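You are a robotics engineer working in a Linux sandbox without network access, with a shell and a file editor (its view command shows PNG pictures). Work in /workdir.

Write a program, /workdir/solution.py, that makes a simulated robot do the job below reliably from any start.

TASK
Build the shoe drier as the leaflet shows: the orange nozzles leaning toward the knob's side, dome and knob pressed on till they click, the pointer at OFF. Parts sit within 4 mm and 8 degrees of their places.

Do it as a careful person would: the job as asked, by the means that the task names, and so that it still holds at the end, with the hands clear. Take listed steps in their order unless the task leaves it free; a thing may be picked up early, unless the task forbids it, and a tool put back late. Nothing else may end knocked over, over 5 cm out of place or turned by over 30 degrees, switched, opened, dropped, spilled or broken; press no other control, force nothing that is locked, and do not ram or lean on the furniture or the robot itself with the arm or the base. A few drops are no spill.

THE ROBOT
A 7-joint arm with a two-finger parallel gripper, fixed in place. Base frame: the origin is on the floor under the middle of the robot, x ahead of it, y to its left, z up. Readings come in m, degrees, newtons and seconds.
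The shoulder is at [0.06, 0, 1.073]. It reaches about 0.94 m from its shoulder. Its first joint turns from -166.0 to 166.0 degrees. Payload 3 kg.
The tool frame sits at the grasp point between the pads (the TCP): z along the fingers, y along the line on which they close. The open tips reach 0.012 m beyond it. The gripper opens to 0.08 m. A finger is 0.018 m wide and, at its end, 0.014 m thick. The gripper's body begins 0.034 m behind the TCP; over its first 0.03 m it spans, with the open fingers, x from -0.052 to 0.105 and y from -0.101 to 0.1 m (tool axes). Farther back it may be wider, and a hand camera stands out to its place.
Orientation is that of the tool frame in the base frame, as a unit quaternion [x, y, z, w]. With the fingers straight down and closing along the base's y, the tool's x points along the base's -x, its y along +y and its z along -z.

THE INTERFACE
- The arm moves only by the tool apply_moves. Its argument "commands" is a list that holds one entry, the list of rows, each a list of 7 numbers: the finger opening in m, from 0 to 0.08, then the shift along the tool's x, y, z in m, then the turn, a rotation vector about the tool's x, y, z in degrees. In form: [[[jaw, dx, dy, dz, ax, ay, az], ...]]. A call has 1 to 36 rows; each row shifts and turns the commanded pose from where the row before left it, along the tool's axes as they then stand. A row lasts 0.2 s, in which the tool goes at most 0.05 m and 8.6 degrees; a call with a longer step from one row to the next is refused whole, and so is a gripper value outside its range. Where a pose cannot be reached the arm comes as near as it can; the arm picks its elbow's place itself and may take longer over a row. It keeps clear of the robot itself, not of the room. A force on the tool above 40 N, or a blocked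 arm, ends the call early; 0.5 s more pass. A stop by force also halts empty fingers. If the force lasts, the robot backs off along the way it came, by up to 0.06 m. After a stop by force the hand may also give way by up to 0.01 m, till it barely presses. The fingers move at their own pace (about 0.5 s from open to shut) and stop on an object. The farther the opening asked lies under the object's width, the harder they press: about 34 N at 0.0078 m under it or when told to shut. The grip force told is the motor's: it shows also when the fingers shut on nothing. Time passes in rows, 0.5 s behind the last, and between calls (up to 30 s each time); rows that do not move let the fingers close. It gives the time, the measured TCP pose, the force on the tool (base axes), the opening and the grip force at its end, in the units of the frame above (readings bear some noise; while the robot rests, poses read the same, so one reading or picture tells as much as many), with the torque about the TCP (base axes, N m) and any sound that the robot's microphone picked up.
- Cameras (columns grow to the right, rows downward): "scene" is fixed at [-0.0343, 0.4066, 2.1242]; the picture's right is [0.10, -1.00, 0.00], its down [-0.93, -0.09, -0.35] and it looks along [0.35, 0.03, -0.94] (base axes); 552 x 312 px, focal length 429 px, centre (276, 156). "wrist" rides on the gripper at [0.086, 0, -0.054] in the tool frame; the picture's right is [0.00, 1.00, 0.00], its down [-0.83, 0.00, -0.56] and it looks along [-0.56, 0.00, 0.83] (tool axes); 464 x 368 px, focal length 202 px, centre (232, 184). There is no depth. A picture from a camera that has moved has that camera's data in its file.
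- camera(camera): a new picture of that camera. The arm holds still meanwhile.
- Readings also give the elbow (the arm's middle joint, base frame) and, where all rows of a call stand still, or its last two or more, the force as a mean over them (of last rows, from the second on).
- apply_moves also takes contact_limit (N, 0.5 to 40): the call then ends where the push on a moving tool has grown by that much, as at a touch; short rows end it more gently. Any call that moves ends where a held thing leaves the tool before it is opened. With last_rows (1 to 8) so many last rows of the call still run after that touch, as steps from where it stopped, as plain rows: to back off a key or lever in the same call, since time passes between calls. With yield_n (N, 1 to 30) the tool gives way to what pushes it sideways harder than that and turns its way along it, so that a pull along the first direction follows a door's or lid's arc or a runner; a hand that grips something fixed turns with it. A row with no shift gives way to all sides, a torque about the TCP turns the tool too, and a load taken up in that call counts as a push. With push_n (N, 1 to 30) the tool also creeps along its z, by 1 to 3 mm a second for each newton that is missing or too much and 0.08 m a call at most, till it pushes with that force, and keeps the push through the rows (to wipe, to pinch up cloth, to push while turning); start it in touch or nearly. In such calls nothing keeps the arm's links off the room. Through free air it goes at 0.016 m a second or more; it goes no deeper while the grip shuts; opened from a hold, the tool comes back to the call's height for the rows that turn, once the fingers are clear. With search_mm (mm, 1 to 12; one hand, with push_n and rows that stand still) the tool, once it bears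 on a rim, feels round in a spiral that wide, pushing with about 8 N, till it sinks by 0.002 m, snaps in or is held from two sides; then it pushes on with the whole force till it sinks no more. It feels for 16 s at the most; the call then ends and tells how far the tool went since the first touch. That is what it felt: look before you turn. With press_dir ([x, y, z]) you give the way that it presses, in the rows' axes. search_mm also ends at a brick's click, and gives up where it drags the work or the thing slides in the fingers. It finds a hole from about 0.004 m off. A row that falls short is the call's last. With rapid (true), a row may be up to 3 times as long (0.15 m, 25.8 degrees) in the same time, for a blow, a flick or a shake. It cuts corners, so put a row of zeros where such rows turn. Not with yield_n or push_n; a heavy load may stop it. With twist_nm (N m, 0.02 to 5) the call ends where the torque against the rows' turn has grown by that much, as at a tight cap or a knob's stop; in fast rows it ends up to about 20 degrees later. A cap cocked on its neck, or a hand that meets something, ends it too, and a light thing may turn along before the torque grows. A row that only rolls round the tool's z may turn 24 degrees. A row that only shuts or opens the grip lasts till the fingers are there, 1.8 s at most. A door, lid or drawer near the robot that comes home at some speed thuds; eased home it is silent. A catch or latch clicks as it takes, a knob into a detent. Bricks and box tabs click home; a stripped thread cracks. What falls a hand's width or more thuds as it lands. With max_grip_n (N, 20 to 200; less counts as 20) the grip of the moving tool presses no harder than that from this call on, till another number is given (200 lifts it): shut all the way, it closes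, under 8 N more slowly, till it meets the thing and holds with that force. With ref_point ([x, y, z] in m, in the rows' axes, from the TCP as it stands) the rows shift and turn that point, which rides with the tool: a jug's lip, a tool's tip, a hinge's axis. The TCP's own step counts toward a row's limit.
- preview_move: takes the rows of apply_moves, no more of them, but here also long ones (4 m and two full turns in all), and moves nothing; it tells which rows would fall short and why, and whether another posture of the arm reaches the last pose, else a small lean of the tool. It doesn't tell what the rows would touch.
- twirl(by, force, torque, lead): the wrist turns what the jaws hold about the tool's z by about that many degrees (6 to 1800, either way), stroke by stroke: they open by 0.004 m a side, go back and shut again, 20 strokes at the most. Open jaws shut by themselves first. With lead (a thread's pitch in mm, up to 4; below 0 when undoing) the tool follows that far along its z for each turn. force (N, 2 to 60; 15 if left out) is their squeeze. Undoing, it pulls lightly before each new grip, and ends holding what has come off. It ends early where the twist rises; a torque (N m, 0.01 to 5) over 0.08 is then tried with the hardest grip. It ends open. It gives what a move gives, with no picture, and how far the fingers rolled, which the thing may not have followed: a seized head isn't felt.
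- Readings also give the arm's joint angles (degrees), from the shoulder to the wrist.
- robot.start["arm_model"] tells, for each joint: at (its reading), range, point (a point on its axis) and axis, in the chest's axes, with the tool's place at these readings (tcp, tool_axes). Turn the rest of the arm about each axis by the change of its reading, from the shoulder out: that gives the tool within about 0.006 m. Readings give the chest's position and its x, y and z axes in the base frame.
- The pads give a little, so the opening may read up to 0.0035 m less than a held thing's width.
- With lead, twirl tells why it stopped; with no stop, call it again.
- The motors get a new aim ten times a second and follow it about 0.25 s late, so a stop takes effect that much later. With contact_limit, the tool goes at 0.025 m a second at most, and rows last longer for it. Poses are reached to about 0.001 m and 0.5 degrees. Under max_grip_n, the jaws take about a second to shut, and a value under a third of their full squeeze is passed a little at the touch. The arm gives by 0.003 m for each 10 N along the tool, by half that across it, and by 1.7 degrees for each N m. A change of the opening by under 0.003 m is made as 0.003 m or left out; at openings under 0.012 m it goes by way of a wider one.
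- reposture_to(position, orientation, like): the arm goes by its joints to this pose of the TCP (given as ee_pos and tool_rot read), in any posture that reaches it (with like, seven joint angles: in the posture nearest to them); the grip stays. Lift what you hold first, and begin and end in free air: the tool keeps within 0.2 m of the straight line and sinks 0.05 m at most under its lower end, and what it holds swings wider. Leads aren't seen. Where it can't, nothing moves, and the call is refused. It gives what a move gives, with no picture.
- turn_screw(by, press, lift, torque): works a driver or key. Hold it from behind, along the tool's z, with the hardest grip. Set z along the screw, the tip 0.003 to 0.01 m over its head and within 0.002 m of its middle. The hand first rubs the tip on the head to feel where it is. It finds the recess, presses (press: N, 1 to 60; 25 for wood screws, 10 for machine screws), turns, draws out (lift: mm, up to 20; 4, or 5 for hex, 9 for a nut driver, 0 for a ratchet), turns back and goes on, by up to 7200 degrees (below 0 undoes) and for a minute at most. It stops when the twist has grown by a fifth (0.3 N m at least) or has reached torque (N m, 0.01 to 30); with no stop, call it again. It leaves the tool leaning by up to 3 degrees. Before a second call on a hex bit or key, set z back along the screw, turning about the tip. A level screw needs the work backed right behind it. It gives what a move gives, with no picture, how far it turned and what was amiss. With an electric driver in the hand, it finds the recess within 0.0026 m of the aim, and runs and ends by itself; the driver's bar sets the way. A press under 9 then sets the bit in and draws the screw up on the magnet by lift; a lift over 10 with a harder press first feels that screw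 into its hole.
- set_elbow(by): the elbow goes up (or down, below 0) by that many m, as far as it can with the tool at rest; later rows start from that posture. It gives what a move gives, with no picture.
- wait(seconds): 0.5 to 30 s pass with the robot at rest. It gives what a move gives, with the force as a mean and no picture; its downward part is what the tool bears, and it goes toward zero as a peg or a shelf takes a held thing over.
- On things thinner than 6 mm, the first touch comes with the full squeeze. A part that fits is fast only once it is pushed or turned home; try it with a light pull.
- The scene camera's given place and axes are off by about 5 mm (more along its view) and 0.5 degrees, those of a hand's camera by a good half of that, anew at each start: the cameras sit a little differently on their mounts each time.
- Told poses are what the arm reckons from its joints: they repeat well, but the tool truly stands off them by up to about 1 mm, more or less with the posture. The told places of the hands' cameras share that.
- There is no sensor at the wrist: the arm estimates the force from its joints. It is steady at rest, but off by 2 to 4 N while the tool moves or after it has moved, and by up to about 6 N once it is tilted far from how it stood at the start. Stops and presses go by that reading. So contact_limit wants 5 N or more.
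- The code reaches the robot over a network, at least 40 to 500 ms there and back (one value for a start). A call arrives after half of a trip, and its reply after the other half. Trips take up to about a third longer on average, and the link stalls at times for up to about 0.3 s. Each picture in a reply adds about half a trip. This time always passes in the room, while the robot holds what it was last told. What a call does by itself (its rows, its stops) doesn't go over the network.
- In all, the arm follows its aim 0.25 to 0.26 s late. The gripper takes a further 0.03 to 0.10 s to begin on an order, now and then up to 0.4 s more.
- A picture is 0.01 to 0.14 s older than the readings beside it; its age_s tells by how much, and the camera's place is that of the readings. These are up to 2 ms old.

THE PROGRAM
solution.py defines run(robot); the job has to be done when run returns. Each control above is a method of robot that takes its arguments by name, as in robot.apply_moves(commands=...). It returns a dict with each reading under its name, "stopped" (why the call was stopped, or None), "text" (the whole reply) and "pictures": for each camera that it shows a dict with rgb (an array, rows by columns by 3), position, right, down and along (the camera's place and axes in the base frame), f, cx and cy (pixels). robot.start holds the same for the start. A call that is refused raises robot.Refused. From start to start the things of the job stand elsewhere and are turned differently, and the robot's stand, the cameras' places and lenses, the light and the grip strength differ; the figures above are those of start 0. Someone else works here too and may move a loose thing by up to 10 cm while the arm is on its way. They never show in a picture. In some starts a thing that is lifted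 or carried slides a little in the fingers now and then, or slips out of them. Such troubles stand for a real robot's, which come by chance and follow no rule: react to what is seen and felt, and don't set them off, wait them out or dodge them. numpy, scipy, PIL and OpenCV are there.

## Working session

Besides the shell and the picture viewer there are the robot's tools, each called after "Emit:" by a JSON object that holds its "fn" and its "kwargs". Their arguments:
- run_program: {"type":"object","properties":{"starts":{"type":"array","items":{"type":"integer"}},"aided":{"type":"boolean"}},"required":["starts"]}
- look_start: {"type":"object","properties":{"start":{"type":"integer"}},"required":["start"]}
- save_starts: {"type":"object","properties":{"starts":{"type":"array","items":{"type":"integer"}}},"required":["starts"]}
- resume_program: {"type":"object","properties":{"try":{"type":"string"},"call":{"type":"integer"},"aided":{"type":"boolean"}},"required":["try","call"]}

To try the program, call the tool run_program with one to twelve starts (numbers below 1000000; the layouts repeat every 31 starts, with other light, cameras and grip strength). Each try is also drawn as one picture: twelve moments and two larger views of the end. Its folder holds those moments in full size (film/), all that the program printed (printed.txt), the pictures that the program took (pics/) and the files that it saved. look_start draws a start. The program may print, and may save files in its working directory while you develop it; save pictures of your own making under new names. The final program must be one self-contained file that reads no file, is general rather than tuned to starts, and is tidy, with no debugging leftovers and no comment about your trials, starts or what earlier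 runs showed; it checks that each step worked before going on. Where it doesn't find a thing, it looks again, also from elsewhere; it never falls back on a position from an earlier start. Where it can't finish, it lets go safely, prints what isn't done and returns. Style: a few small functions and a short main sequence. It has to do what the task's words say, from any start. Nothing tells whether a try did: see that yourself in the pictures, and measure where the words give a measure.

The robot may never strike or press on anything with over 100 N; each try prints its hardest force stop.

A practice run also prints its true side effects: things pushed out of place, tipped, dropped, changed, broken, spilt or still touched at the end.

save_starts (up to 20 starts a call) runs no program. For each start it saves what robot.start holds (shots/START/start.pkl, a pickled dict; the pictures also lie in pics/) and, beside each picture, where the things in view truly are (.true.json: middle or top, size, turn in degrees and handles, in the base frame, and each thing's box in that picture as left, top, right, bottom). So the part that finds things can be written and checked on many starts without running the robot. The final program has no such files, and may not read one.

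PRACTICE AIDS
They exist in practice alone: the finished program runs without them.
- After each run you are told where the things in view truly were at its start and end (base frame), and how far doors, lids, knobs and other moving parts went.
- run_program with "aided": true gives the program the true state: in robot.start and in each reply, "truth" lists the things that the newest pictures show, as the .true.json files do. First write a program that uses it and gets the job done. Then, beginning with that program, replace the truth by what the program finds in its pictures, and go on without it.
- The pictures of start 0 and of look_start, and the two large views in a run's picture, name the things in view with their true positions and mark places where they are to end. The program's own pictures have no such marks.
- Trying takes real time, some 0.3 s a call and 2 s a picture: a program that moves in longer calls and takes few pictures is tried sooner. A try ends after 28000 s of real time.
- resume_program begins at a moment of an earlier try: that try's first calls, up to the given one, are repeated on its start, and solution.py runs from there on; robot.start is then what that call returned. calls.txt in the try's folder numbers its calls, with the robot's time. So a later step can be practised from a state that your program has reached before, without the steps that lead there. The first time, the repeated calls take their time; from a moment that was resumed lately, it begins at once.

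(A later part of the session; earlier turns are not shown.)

```bash
cd /workdir && ls && cat dev.py && cat src/a_shapes.py
```

```text
built.py
col.pkl
col0.py
col1.py
col2.py
crops.py
dev.py
fit0.py
fit1.pkl
kin0.py
lib0.py
lib1.py
lib2.py
mont.py
pics
runs
s1.py
shapes0.py
shots
show.py
solution.py
src
start0
t_cls.py
t_e.py
t_find.py
t_k.py
t_l.py
t_o.py
t_plan.py
t_sc.py
t_v.py
util.py
v
import pickle,glob,re,numpy as np,cv2,json,sys
NAMES={'drier base':'base','cedar plug':'plug','vent dome':'dome','timer knob':'knob','drip collar':'collar','long air duct':'long duct','short air duct':'short duct','shoe nozzle':'shoe nozzle','glove nozzle':'glove nozzle','shoe drier leaflet':'leaflet'}
import types
def build(parts=None):
    src=''.join(open(f).read() for f in sorted(glob.glob('/workdir/src/[a-z]_*.py')) if parts is None or f.split('/')[-1][0] in parts)
    open('/workdir/built.py','w').write(src)
    m=types.ModuleType('built'); sys.modules['built']=m; exec(compile(src,'/workdir/built.py','exec'),m.__dict__); return m
def surveys():
    d={int(re.findall(r'start(\d+)',f)[0]):f for f in glob.glob('/workdir/runs/01[12]_start*/shots.pkl')}
    return dict(sorted(d.items(),key=lambda kv:kv[0]%31))
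def true_things(m,shots):
    out=[]
    for s in shots:
        for t in s['truth'] or []:
            if t['name'] not in NAMES: continue
            k=NAMES[t['name']]; T=m.upright(*t['centre'][:2],t['foot_top_z'][0],t['yaw'])
            if k=='shoe nozzle': T=T@m.frame((0,.012,0))
            if not any(o.kind==k and np.linalg.norm(o.pose[:2,3]-T[:2,3])<.01 for o in out): out.append(m.Thing(k,T))
    return out
def tile(ims,cols,out='/workdir/v/a.png'):
    ims=list(ims)
    while len(ims)%cols: ims.append(ims[0]*0)
    cv2.imwrite(out,np.vstack([np.hstack(ims[i:i+cols]) for i in range(0,len(ims),cols)])[...,::-1])
"""Builds the shoe drier.

The wrist camera surveys the table, and models of the parts are fitted to the edges in its
pictures. Each part is then gripped, measured in the hand, set on its seat and checked.
Lengths are in metres and angles in degrees, unless a name or a comment says otherwise.
"""
import functools
import itertools
from dataclasses import dataclass

import cv2
import numpy as np
from scipy import ndimage
from scipy.spatial import Delaunay, cKDTree
from scipy.spatial.transform import Rotation

TABLE = 0.74
SHOULDER = np.array([0.06, 0.0, 1.073])
UP = np.array([0.0, 0.0, 1.0])


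class Trouble(Exception):
    """A step did not go as planned."""


# ---------------------------------------------------------------- poses

def unit(v):
    return v / (np.linalg.norm(v, axis=-1, keepdims=True) + 1e-30)


def dot(a, b):
    return np.sum(a * b, axis=-1)


def cross2(a, b):
    return a[..., 0] * b[..., 1] - a[..., 1] * b[..., 0]


def frame(position=(0, 0, 0), turn=(0, 0, 0)):
    """A 4 x 4 pose from a position and a rotation vector."""
    pose = np.eye(4)
    pose[:3, :3] = Rotation.from_rotvec(np.radians(turn)).as_matrix()
    pose[:3, 3] = position
    return pose


def upright(x, y, z, yaw=0.0):
    return frame((x, y, z), (0, 0, yaw))


def inverse(pose):
    return np.linalg.inv(pose)


def carry(pose, points):
    return points @ pose[:3, :3].T + pose[:3, 3]


def raised(pose, height):
    return frame(height * UP) @ pose


def turn_of(pose):
    return np.degrees(Rotation.from_matrix(pose[:3, :3]).as_rotvec())


def yaw_of(pose):
    return np.degrees(np.arctan2(pose[1, 0], pose[0, 0]))


def bearing_of(point):
    return np.degrees(np.arctan2(point[..., 1] - SHOULDER[1], point[..., 0] - SHOULDER[0]))


def reach_of(point):
    return np.linalg.norm((point - SHOULDER)[..., :2], axis=-1)


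def around_robot(bearing, reach, height):
    return carry(upright(*SHOULDER[:2], height, bearing), np.array([reach, 0, 0]))


def tool_pose(position, heading, lean=0.0):
    """The tool with its camera facing the heading and its fingers leaning that way."""
    return upright(*position, heading) @ frame(turn=(0, 180 - lean, 0))


# ---------------------------------------------------------------- shapes
# A shape is a set of lofts through rounded rectangles, in millimetres:
# (height, half length, half width, corner radius, centre x, centre y).

def rings(section, profile, at=(0, 0)):
    """The section, grown by each (height, offset) of the profile."""
    return [(z, *np.add(section, grow), *at) for z, grow in profile]


def solid(loft):
    def cap(ring):
        return (ring[0], *np.multiply(ring[1:4], 0.01), *ring[4:])
    return [cap(loft[0]), *loft, cap(loft[-1])]


def hollow(loft):
    return [*loft, loft[0]]


def puck(radius, height, foot, top, at=(0, 0), z=0):
    profile = [(z, -foot), (z + foot, 0), (z + height - top, 0), (z + height, -top)]
    return solid(rings([radius] * 3, profile, at))


def tube(section, height, wall, bevel, at=(0, 0), z=0):
    profile = [(z, -bevel), (z + bevel, 0), (z + height - bevel, 0), (z + height, -bevel),
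               (z + height, -wall), (z, -wall)]
    return hollow(rings(section, profile, at))


def socket(section, height, at):
    return solid(rings(section, [(55, 0), (54.5 + height, 0), (55 + height, -0.5)], at))


def nozzle(*sections):
    return solid([(z, a, b, r, 0, y) for z, a, b, r, y in sections])


class Shape:
    """A triangle mesh with its edges, and points spread over its surface."""

    def __init__(self, *lofts, facets=5):
        around = 4 * facets + 4
        angle = np.concatenate([np.linspace(k, k + 1, facets + 1) for k in range(4)]) * np.pi / 2
        corner = np.repeat([(1, 1), (-1, 1), (-1, -1), (1, -1)], facets + 1, axis=0)
        vertices, faces = [], []
        for loft in lofts:
            first, bands = around * len(vertices), len(loft) - 1
            closed = loft[0] == loft[-1]
            for z, a, b, r, x, y in loft[:bands + (not closed)]:
                r = min(r, 0.999 * a, 0.999 * b)
                xy = corner * (a - r, b - r) + r * np.c_[np.cos(angle), np.sin(angle)] + (x, y)
                vertices.append(np.c_[xy, np.full(around, z)] / 1000)
            band, i = np.divmod(np.arange(bands * around), around)
            low, high, j = band * around, (band + 1) % (bands + (not closed)) * around, (i + 1) % around
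            faces += [first + np.c_[low + i, low + j, high + j], first + np.c_[low + i, high + j, high + i]]
        self.vertices, self.faces = np.vstack(vertices), np.vstack(faces)
        owner = {(f[k - 1], f[k]): n for n, f in enumerate(self.faces.tolist()) for k in range(3)}
        self.edges = np.array([(a, b, n, owner[b, a]) for (a, b), n in owner.items() if (b, a) in owner])
        p, q, r = self.vertices[self.faces.T]
        normal = unit(np.cross(q - p, r - p))
        a, b, left, right = self.edges.T
        self.creases = (dot(normal[left], normal[right]) < 0.64) & (a < b)
        self.skin = self.spread(0.005)

    def spread(self, spacing):
        points = []
        for p, q, r in self.vertices[self.faces]:
            s, t = np.meshgrid(*(np.linspace(0, 1, 2 + int(np.linalg.norm(e) / spacing)) for e in (q - p, r - q)))
            points.append(p + s.reshape(-1, 1) * (q - p + t.reshape(-1, 1) * (r - q)))
        points = np.vstack(points)
        return points[np.unique(np.round(points / spacing), axis=0, return_index=True)[1]]


BIG_SOCKETS = [(-60, 34), (60, 34)]
GLOVE_SOCKETS = [(-120, -55), (120, -55)]
RING, SHAFT = (-45, -52), (45, -52)

SHAPES = {
    "base": Shape(solid(rings((149.5, 89.5, 5), [(8, 0), (51.2, 0), (55, -3.8)])),
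                  *(socket((16.4, 20.4, 12.3), 23.5, at) for at in BIG_SOCKETS),
                  *(socket((15.4, 12.4, 10.4), 23, at) for at in GLOVE_SOCKETS),
                  tube([22.4] * 3, 12, 3.9, 0.5, RING, 55),
                  puck(6.9, 1.5, 0.1, 0.1, SHAFT, 55), puck(2.7, 11.4, 0.1, 0.1, SHAFT, 55)),
    "plug": Shape(puck(17.5, 31, 1.5, 1.5), facets=8),
    "dome": Shape(puck(25.6, 37.3, 0.5, 3.4), facets=8),
    "knob": Shape(puck(14.4, 20, 0.3, 1.6), solid(rings((1.5, 6.3, 0.1), [(20, 0), (20.1, 0)], (0, 6.7))), facets=8),
    "collar": Shape(hollow(rings((16.9, 20.9, 12.6), [(0, 0), (0, 25.1), (8.4, 28), (8.4, 24.9), (2.6, 21.9),
                                                      (2.6, 3.2), (22, 3.2), (22, 0)]))),
    "long duct": Shape(tube((13, 17, 9), 160, 2.7, 1.3)),
    "short duct": Shape(tube((12, 9, 7.3), 100, 2.7, 1.3)),
    "shoe nozzle": Shape(nozzle((0, 16.4, 20.6, 12.8, 0), (21.3, 16.4, 20.6, 12.8, 0), (32.2, 17.1, 21.2, 13.1, -2.4),
                                (45.4, 17.4, 21.4, 14.9, -10.4), (55.8, 15.1, 19.2, 10.9, -21),
                                (61.5, 9.4, 12.5, 6, -31.3))),
    "glove nozzle": Shape(nozzle((0, 15.6, 12.5, 10.6, 0), (18.1, 15.6, 12.5, 10.6, 0), (29.1, 21.7, 10.7, 8.8, 0),
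                                 (35.4, 24.9, 9.9, 7.6, 0), (55.7, 24.9, 10.1, 8.2, 0), (65.3, 20, 8.2, 6.6, 0),
                                 (69.7, 10.8, 4.6, 2.6, 0))),
    "leaflet": Shape(solid([(0, 210, 96.5, 1, 0, 0), (265, 210, 2, 1, 0, 52)]), facets=1),
}


@dataclass(eq=False)
class Thing:
    kind: str
    pose: np.ndarray
    seat: object = None

    @property
    def shape(self):
        return SHAPES[self.kind]
```

```bash
cd /workdir && cat src/b_vision.py src/c_find.py
```

```text
# ---------------------------------------------------------------- pictures
# A colour is told by its log brightness, redness and blueness against the table's:
# their means, their spreads, and how redness follows brightness and blueness both.

COLOURS = {
    "wood": ((0.1, 0.0, 0.0), (0.45, 0.028, 0.035), (-0.04, 0.03, -0.6)),
    "green": ((0.4, -0.32, 0.1), (0.3, 0.022, 0.022), (0.0, 0.06, 0.2)),
    "white": ((0.5, -0.16, 0.14), (0.35, 0.025, 0.025), (-0.05, 0.09, -0.7)),
    "grey": ((-0.3, -0.22, 0.2), (0.45, 0.028, 0.028), (0.0, 0.02, -0.2)),
    "cedar": ((0.05, 0.22, -0.11), (0.35, 0.047, 0.036), (-0.11, 0.16, -0.85)),
    "orange": ((0.0, 0.42, -0.49), (0.35, 0.05, 0.08), (-0.16, 0.28, -2.0)),
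    "yellow": ((0.3, 0.0, -0.85), (0.35, 0.035, 0.16), (-0.14, 0.34, -2.2)),
}
WOOD, GREEN, WHITE, GREY, CEDAR, ORANGE, YELLOW = np.eye(len(COLOURS), dtype=np.float32)
COLOUR_OF = {"base": GREEN, "plug": CEDAR, "dome": WHITE + GREY, "knob": GREY, "collar": GREY,
             "long duct": WHITE + GREY, "short duct": WHITE + GREY, "shoe nozzle": ORANGE, "glove nozzle": YELLOW,
             "leaflet": 1 - WOOD}
FINGER = [(0.009, -0.001, 0.014, 0.010), (0.009, -0.001, 0.016, -0.009), (0.011, 0.009, 0.027, -0.022),
          (0.011, 0.008, 0.027, -0.045)]


def log_colour(rgb):
    log = np.log(rgb + 8.0)
    return np.stack([log[..., 1], log[..., 0] - log[..., 1], log[..., 2] - log[..., 1]], axis=-1)


def sample(image, pixels):
    """The image between its pixels; zero outside it."""
    flat = np.float32(pixels).reshape(-1, 2)
    grid = np.resize(flat, (len(flat) // 1024 + 1, 1024, 2))
    values = cv2.remap(image, grid, None, cv2.INTER_LINEAR).reshape(-1, *image.shape[2:])
    return values[:len(flat)].reshape(*np.shape(pixels)[:-1], *image.shape[2:])


class Camera:
    """What is learnt about a camera: how it truly sits on its mount, and the table's colour in it."""

    def __init__(self):
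        self.offset = np.eye(4)
        self.table_colour = None


class View:
    """A picture with its camera's pose."""

    def __init__(self, picture, camera):
        self.rgb, self.camera = np.float32(picture["rgb"]), camera
        self.mount = frame(picture["position"])
        self.mount[:3, :3] = np.transpose([picture["right"], picture["down"], picture["along"]])
        self.focal, self.centre = picture["f"], np.array([picture["cx"], picture["cy"]]) - 0.5
        self.usable = np.zeros(self.rgb.shape[:2], np.float32)
        self.usable[3:-3, 3:-3] = 1

    @property
    def pose(self):
        return self.mount @ self.camera.offset

    def project(self, points):
        local = carry(inverse(self.pose), points)
        depth = local[..., 2]
        return self.focal * local[..., :2] / np.maximum(depth, 1e-3)[..., None] + self.centre, depth

    def mask_hand(self, tool, opening):
        for side, stretch in itertools.product((-1, 1), zip(FINGER, FINGER[1:])):
            corners = [(s * x, side * (opening / 2 + y), z) for x, *ys, z in stretch for y in ys for s in (-1, 1)]
            pixels = np.int32(np.round(self.project(carry(tool, np.array(corners)))[0]))
            cv2.fillConvexPoly(self.usable, cv2.convexHull(pixels), 0)
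        self.usable[int(self.project(carry(tool, np.array([0.021, 0, -0.034])))[0][1]) - 6:] = 0
        self.usable = cv2.erode(self.usable, np.ones((5, 5)))

    def shares(self):
        """For each pixel, the chance of each of the colours."""
        seen = log_colour(cv2.GaussianBlur(self.rgb, (0, 0), 0.6)) - self.camera.table_colour
        odds = []
        for mean, spread, slope in COLOURS.values():
            light, red, blue = np.moveaxis(seen - mean, -1, 0)
            red = red - slope[0] * light
            blue = blue - slope[1] * light - slope[2] * red
            distance = (light / spread[0]) ** 2 + (red / spread[1]) ** 2 + (blue / spread[2]) ** 2
            odds.append((1 + distance / 6) ** -4.5 / np.prod(spread))
        return np.float32(np.stack(odds, axis=-1) * (self.usable / (sum(odds) + 1))[..., None])


def table_colour(views, points):
    """The commonest colour at these points of the table."""
    seen = []
    for view in views:
        pixels = view.project(points)[0]
        seen.append(log_colour(sample(view.rgb, pixels)[sample(view.usable, pixels) > 0.9]))
    seen = np.vstack(seen)
    colour = np.median(seen, axis=0)
    for _ in range(5):
        colour = np.median(seen[np.linalg.norm((seen - colour) * (0.2, 1, 1), axis=1) < 0.1], axis=0)
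    return colour


# ---------------------------------------------------------------- fitting shapes to edges

def facing(thing, view):
    """The projected vertices, their depths, and each face's area: above zero where it faces the camera."""
    pixels, depth = view.project(carry(thing.pose, thing.shape.vertices))
    a, b, c = pixels[thing.shape.faces.T]
    return pixels, depth, cross2(c - a, b - a) * (depth[thing.shape.faces].min(axis=1) > 0.015)


def hidden(view, pixels, depth, things):
    """Which of these projected points lie behind one of the things."""
    behind = np.zeros(len(pixels), bool)
    for thing in things:
        corners, depths, area = facing(thing, view)
        faces, area = thing.shape.faces[area > 1e-3], area[area > 1e-3]
        triangles = corners[faces]
        low, high = triangles.min(axis=1), triangles.max(axis=1)
        near = np.flatnonzero(((pixels >= corners.min(axis=0)) & (pixels <= corners.max(axis=0))).all(axis=1))
        u, v = pixels[near].T[..., None]
        point, face = np.nonzero((u >= low[:, 0]) & (u <= high[:, 0]) & (v >= low[:, 1]) & (v <= high[:, 1]))
        arms = triangles[face] - pixels[near[point], None]
        weights = cross2(np.roll(arms, 1, axis=1), np.roll(arms, -1, axis=1)) / area[face, None]
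        covers = (weights >= 0).all(axis=1) & (dot(weights, 1 / depths[faces[face]]) * (depth[near[point]] - 0.0015) > 1)
        behind[near[point[covers]]] = True
    return behind


def outline(thing, view, others):
    """Points on the thing's visible contours and creases, with their outward normals in the picture."""
    pixels, depth, area = facing(thing, view)
    a, b, left, right = thing.shape.edges.T
    shown = (area[left] > 1e-3) & ((area[right] < 0) | thing.shape.creases)
    a, b = a[shown], b[shown]
    lengths = np.minimum(np.linalg.norm(pixels[b] - pixels[a], axis=1), 1000)
    along = np.arange(1, lengths.sum(), 2.0)
    edge = np.searchsorted(np.cumsum(lengths), along)
    part = 1 - (np.cumsum(lengths)[edge] - along) / lengths[edge]
    a, b = a[edge], b[edge]
    part = part * depth[a] / (part * depth[a] + (1 - part) * depth[b])
    vertices = carry(thing.pose, thing.shape.vertices)
    points = vertices[a] + part[:, None] * (vertices[b] - vertices[a])
    normals = unit(pixels[b] - pixels[a])[:, ::-1] * (-1, 1)
    pixels, depth = view.project(points)
    keep = np.flatnonzero(sample(view.usable, pixels) > 0.9)
    keep = keep[~hidden(view, pixels[keep] + 0.4 * normals[keep], depth[keep], {thing, *others})]
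    return points[keep], normals[keep]


def nearest_edges(view, pixels, normals, width):
    """How far along each normal the picture has an edge, and how clear that edge is (0 to 1)."""
    steps = np.arange(-3 * width - 1.5, 3 * width + 1.6, 0.25)
    line = pixels[:, None] + steps[:, None] * normals[:, None]
    sideways = normals[:, None, ::-1] * (1, -1)
    profile = np.mean([sample(view.rgb, line + k * sideways) for k in (-1, 0, 1)], axis=0)
    profile = ndimage.gaussian_filter1d(np.sqrt(profile + 4), 1.5, axis=1)
    slope, steps = np.linalg.norm(profile[:, 4:] - profile[:, :-4], axis=-1), steps[3:-3]
    before, here, after = slope[:, :-2], slope[:, 1:-1], slope[:, 2:]
    merit = ((here >= after) & (here > before)) * np.sqrt(here) * np.exp(-0.5 * (steps / width) ** 2)
    best = np.arange(len(pixels)), merit.argmax(axis=1)
    bend = np.minimum(before[best] - 2 * here[best] + after[best], -1e-6)
    offsets = steps[best[1]] + np.clip(0.125 * (before[best] - after[best]) / bend, -0.2, 0.2)
    return offsets, here[best] ** 2 / (here[best] ** 2 + 0.5) * (merit[best] > 0)


def motion_rows(points, pulls, axes):
    """How far each point goes along its pull for a small shift and turn in these axes."""
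    return np.c_[pulls @ axes[:3, :3], np.radians(np.cross(points - axes[:3, 3], pulls) @ axes[:3, :3])]


def fit(thing, views, others, slack, widths=(2, 1, 0.7), axes=None, camera_slack=None):
    """Moves the thing onto the edges in the views, within the slack (three shifts and three turns in
    the axes). With camera_slack, the camera's offset is fitted too."""
    camera = views[0].camera
    axes = frame(thing.pose[:3, 3]) if axes is None else axes
    stiffness = np.diag(np.r_[slack, camera_slack or [1e-9] * 6] ** -2.0)
    moved = np.zeros(12)
    for width in widths:
        matrix, pull = stiffness.copy(), -stiffness @ moved
        for view in views:
            points, normals = outline(thing, view, others)
            pixels, depth = view.project(points)
            offsets, weights = nearest_edges(view, pixels, normals, width)
            weights = weights / (1 + (offsets / (0.7 * width)) ** 2) ** 2
            pulls = np.c_[normals * view.focal, -dot(normals, pixels - view.centre)] / depth[:, None]
            pulls = pulls @ view.pose[:3, :3].T
            rows = np.c_[motion_rows(points, pulls, axes), -motion_rows(points, pulls, view.pose)]
            matrix += rows.T @ (rows * weights[:, None])
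            pull += rows.T @ (weights * offsets)
        step = np.linalg.solve(matrix, pull)
        moved += step
        thing.pose = axes @ frame(step[:3], step[3:6]) @ inverse(axes) @ thing.pose
        camera.offset = camera.offset @ frame(step[6:9], step[9:])


def agreement(thing, views, others):
    """How well the views show the thing's edges and colour at its pose (0 to 1)."""
    edges, colours = [], []
    for view in views:
        points, normals = outline(thing, view, others)
        pixels = view.project(points)[0]
        offsets, weights = nearest_edges(view, pixels, normals, 1)
        edges.append(np.sqrt(weights) * np.exp(-0.5 * (offsets / 0.7) ** 2))
        colours.append(sample(view.shares, pixels - 2.5 * normals) @ COLOUR_OF[thing.kind])
    edges, colours = np.concatenate(edges), np.concatenate(colours)
    return edges.sum() / (len(edges) + 15) * min(1.0, 0.1 + 3 * colours.sum() / (len(edges) + 1))


# ---------------------------------------------------------------- finding things

CELL = 0.004
LEVELS = np.array([0.005, 0.015, 0.025, 0.038, 0.052, 0.068, 0.09, 0.115, 0.14, 0.158, 0.19])
ON_TABLE = (0.02, 0.02, 0.0003, 0.05, 0.05, 30)
YAWS = {"plug": [0], "dome": [0], "knob": [0], "shoe nozzle": range(0, 360, 30)}


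def table_grid(centre, half, cell=CELL):
    steps = np.arange(-half, half, cell)
    x, y = np.meshgrid(centre[0] + steps, centre[1] + steps, indexing="ij")
    return np.stack([x, y, np.full_like(x, TABLE)], axis=-1)


def footprint(points, grow=0.0):
    """The points' outline from above, grown, as a mask of cells around the origin."""
    half = int((abs(points[:, :2]).max() + max(grow, 0)) / CELL) + 2
    mask = np.ones((8 * half + 4, 8 * half + 4), np.uint8)
    cv2.fillConvexPoly(mask, cv2.convexHull(np.int32(points[:, 1::-1] / CELL * 4 + 4 * half + 2)), 0)
    distance = cv2.distanceTransform(mask, cv2.DIST_L2, 3) * CELL / 4
    return cv2.resize(np.float32(distance <= grow), None, fx=0.25, fy=0.25, interpolation=cv2.INTER_AREA)


def means(image, points):
    """For each cell, the image's mean under the points and in a band around them."""
    inner, outer = footprint(points, 0.002), footprint(points, 0.02)
    under, both = cv2.filter2D(image, -1, inner), cv2.filter2D(image, -1, outer)
    return under / inner.sum(), (both - under) / (outer.sum() - inner.sum())


def unexplained(view, known):
    """The view's colours without those that the known things account for."""
    shares = view.shares.copy()
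    for thing in known:
        pixels, depth = view.project(carry(thing.pose, thing.shape.skin))
        if np.any(depth > 0.03):
            mask = np.zeros(shares.shape[:2], np.uint8)
            cv2.fillConvexPoly(mask, cv2.convexHull(np.int32(np.round(pixels[depth > 0.03]))), 1)
            shares[cv2.dilate(mask, np.ones((5, 5))) > 0] *= 1 - np.maximum(COLOUR_OF[thing.kind], WHITE + GREY)
    return shares


class Votes:
    """The colours that the views agree on above a part of the table, the known things left out."""

    def __init__(self, views, centre, half, known=()):
        self.views, self.grid = views, table_grid(centre, half)
        pictures, self.levels = [unexplained(view, known) for view in views], []
        for height in LEVELS:
            total = sum(sample(picture, view.project(self.grid + height * UP)[0])
                        for view, picture in zip(views, pictures))
            self.levels.append(total / np.maximum(total.sum(axis=-1, keepdims=True), min(len(views), 2.5)))

    def likeness(self, kind, rest):
        """For each cell, how much the space above it looks like this kind of thing resting so."""
        skin = carry(rest, SHAPES[kind].skin)
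        if kind == "leaflet":
            under, around = means(self.levels[0] @ WOOD, skin)
            return around - 4 * under
        top, body, around, above = skin[:, 2].max(), [], [], []
        for height, level in zip(LEVELS, self.levels):
            own = level @ COLOUR_OF[kind]
            section = footprint(skin[abs(skin[:, 2] - min(height, top)) < 0.005])
            if height < top:
                body.append(cv2.filter2D(own - 0.3 * (level @ WOOD), -1, section / section.sum()))
                around.append(own)
            elif top + 0.015 < height < top + 0.06:
                above.append(cv2.filter2D(own, -1, section / section.sum()))
        return np.mean(body, axis=0) - means(np.mean(around, axis=0), skin)[1] - 0.3 * sum(above) / max(len(above), 1)

    def guesses(self, kind, rests, known):
        """The likely places of such a thing, best first, each with its likeness and its best poses."""
        scores = np.array([self.likeness(kind, rest) for rest in rests])
        best = scores.max(axis=0)
        cells = np.argwhere((best == ndimage.maximum_filter(best, 7)) & (best > 0.05))
        for i, j in cells[np.argsort(-best[tuple(cells.T)])]:
            if not any(covers(thing, self.grid[i, j], 0.008) for thing in known):
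                yield best[i, j], [frame(self.grid[i, j]) @ rests[n] for n in np.argsort(-scores[:, i, j])[:6]]


def middle(thing):
    vertices = thing.shape.vertices
    return carry(thing.pose, (vertices.min(axis=0) + vertices.max(axis=0)) / 2)


def covers(thing, place, margin):
    """Whether the thing stands over this place of the table."""
    hull = cv2.convexHull(np.float32(carry(thing.pose, thing.shape.vertices)[:, :2]))
    return cv2.pointPolygonTest(hull, (float(place[0]), float(place[1])), True) > -margin


def standing(yaws):
    return [upright(0, 0, 0, yaw) for yaw in yaws]


def best_views(views, point, count):
    """The nearest views that show this point."""
    def remoteness(view):
        pixel, depth = view.project(point)
        return depth + 10 * (sample(view.usable, pixel[None])[0] < 0.9)
    return sorted(views, key=remoteness)[:count]


def aim_pointer(knob, views):
    """Turns the knob's model to where the views show its white pointer."""
    angles = np.radians(np.arange(0, 360, 5))
    spokes = np.linspace(0.004, 0.011, 8)[:, None, None] * np.c_[-np.sin(angles), np.cos(angles), 0 * angles]
    light = 0
    for view in views:
        pixels, depth = view.project(carry(knob.pose, spokes + 0.02 * UP))
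        light = light + np.mean(sample(view.rgb, pixels).mean(axis=-1) / depth ** 2, axis=0)
    best = ndimage.gaussian_filter1d(light, 2, mode="wrap").argmax()
    knob.pose = knob.pose @ upright(0, 0, 0, np.degrees(angles[best]))


def settle(kind, poses, views, others):
    """The part that fits the views best, starting from these poses, after its agreement with them."""
    trials = [Thing(kind, pose) for pose in poses]
    views = best_views(views, middle(trials[0]), 5)
    for part in trials:
        fit(part, views, others, ON_TABLE, (3, 2, 1.5))
        if kind == "knob":
            aim_pointer(part, views)
        fit(part, views, others, ON_TABLE, (1, 1))
    return max(((agreement(part, views, others), part) for part in trials), key=lambda trial: trial[0])


def find_parts(votes, kind, count, known):
    """Up to so many parts of this kind, besides the known things."""
    rests, trials, found = standing(YAWS.get(kind, range(0, 180, 30))), [], []
    for likeness, poses in itertools.islice(votes.guesses(kind, rests, known), count + 2):
        score, part = settle(kind, poses, votes.views, known)
        trials.append((score + likeness, part))
    for score, part in sorted(trials, key=lambda trial: -trial[0]):
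        part.score = score
        if score > 0.0 and not any(covers(other, middle(part), 0.004) for other in known + found):
            found.append(part)
    return found


def find_base(views, place):
    """The drier's base near this place, or None. Fitting it also tells how the camera sits on its mount."""
    camera, trials = views[0].camera, []
    for _, poses in itertools.islice(Votes(views, place, 0.35).guesses("base", standing(range(0, 180, 4)), []), 1):
        for turn in (0, 180):
            base, camera.offset = Thing("base", poses[0] @ upright(0, 0, 0, turn)), np.eye(4)
            fit(base, views, [], ON_TABLE, (8, 6, 5, 4, 3, 2, 1.5, 1, 0.7), camera_slack=[0.004] * 3 + [0.8] * 3)
            trials.append((agreement(base, views, []), base, camera.offset))
    score, base, camera.offset = max(trials, key=lambda trial: trial[0], default=(0, None, np.eye(4)))
    return base if score > 0.35 else None


def find_leaflet(views, base):
    """The leaflet's board, which faces the robot from behind the base; a list of one or none."""
    rests = standing(bearing_of(base.pose[:3, 3]) - 90 + np.arange(-36, 37, 3))
    for _, poses in Votes(views, base.pose[:3, 3], 0.6, [base]).guesses("leaflet", rests, [base]):
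        leaflet = Thing("leaflet", poses[0])
        fit(leaflet, views, [base], ON_TABLE, (6, 4, 3, 2, 1))
        return [leaflet]
    return []


def rough_base_place(view):
    """Where a view from high above shows the most green within the arm's reach."""
    grid = table_grid(SHOULDER, 0.9, 0.01)
    pixels = view.project(grid + 0.055 * UP)[0]
    colour = log_colour(sample(view.rgb, pixels))
    seen = (sample(view.usable, pixels) > 0.9) & (abs(reach_of(grid) - 0.65) < 0.25)
    colour -= np.median(colour[seen], axis=0)
    green = seen & (colour[..., 1] < -0.15) & (abs(colour[..., 1] + colour[..., 2] + 0.27) < 0.14)
    amount = ndimage.uniform_filter(np.float32(green), 17)
    return grid[np.unravel_index(amount.argmax(), amount.shape)], amount.max()
```

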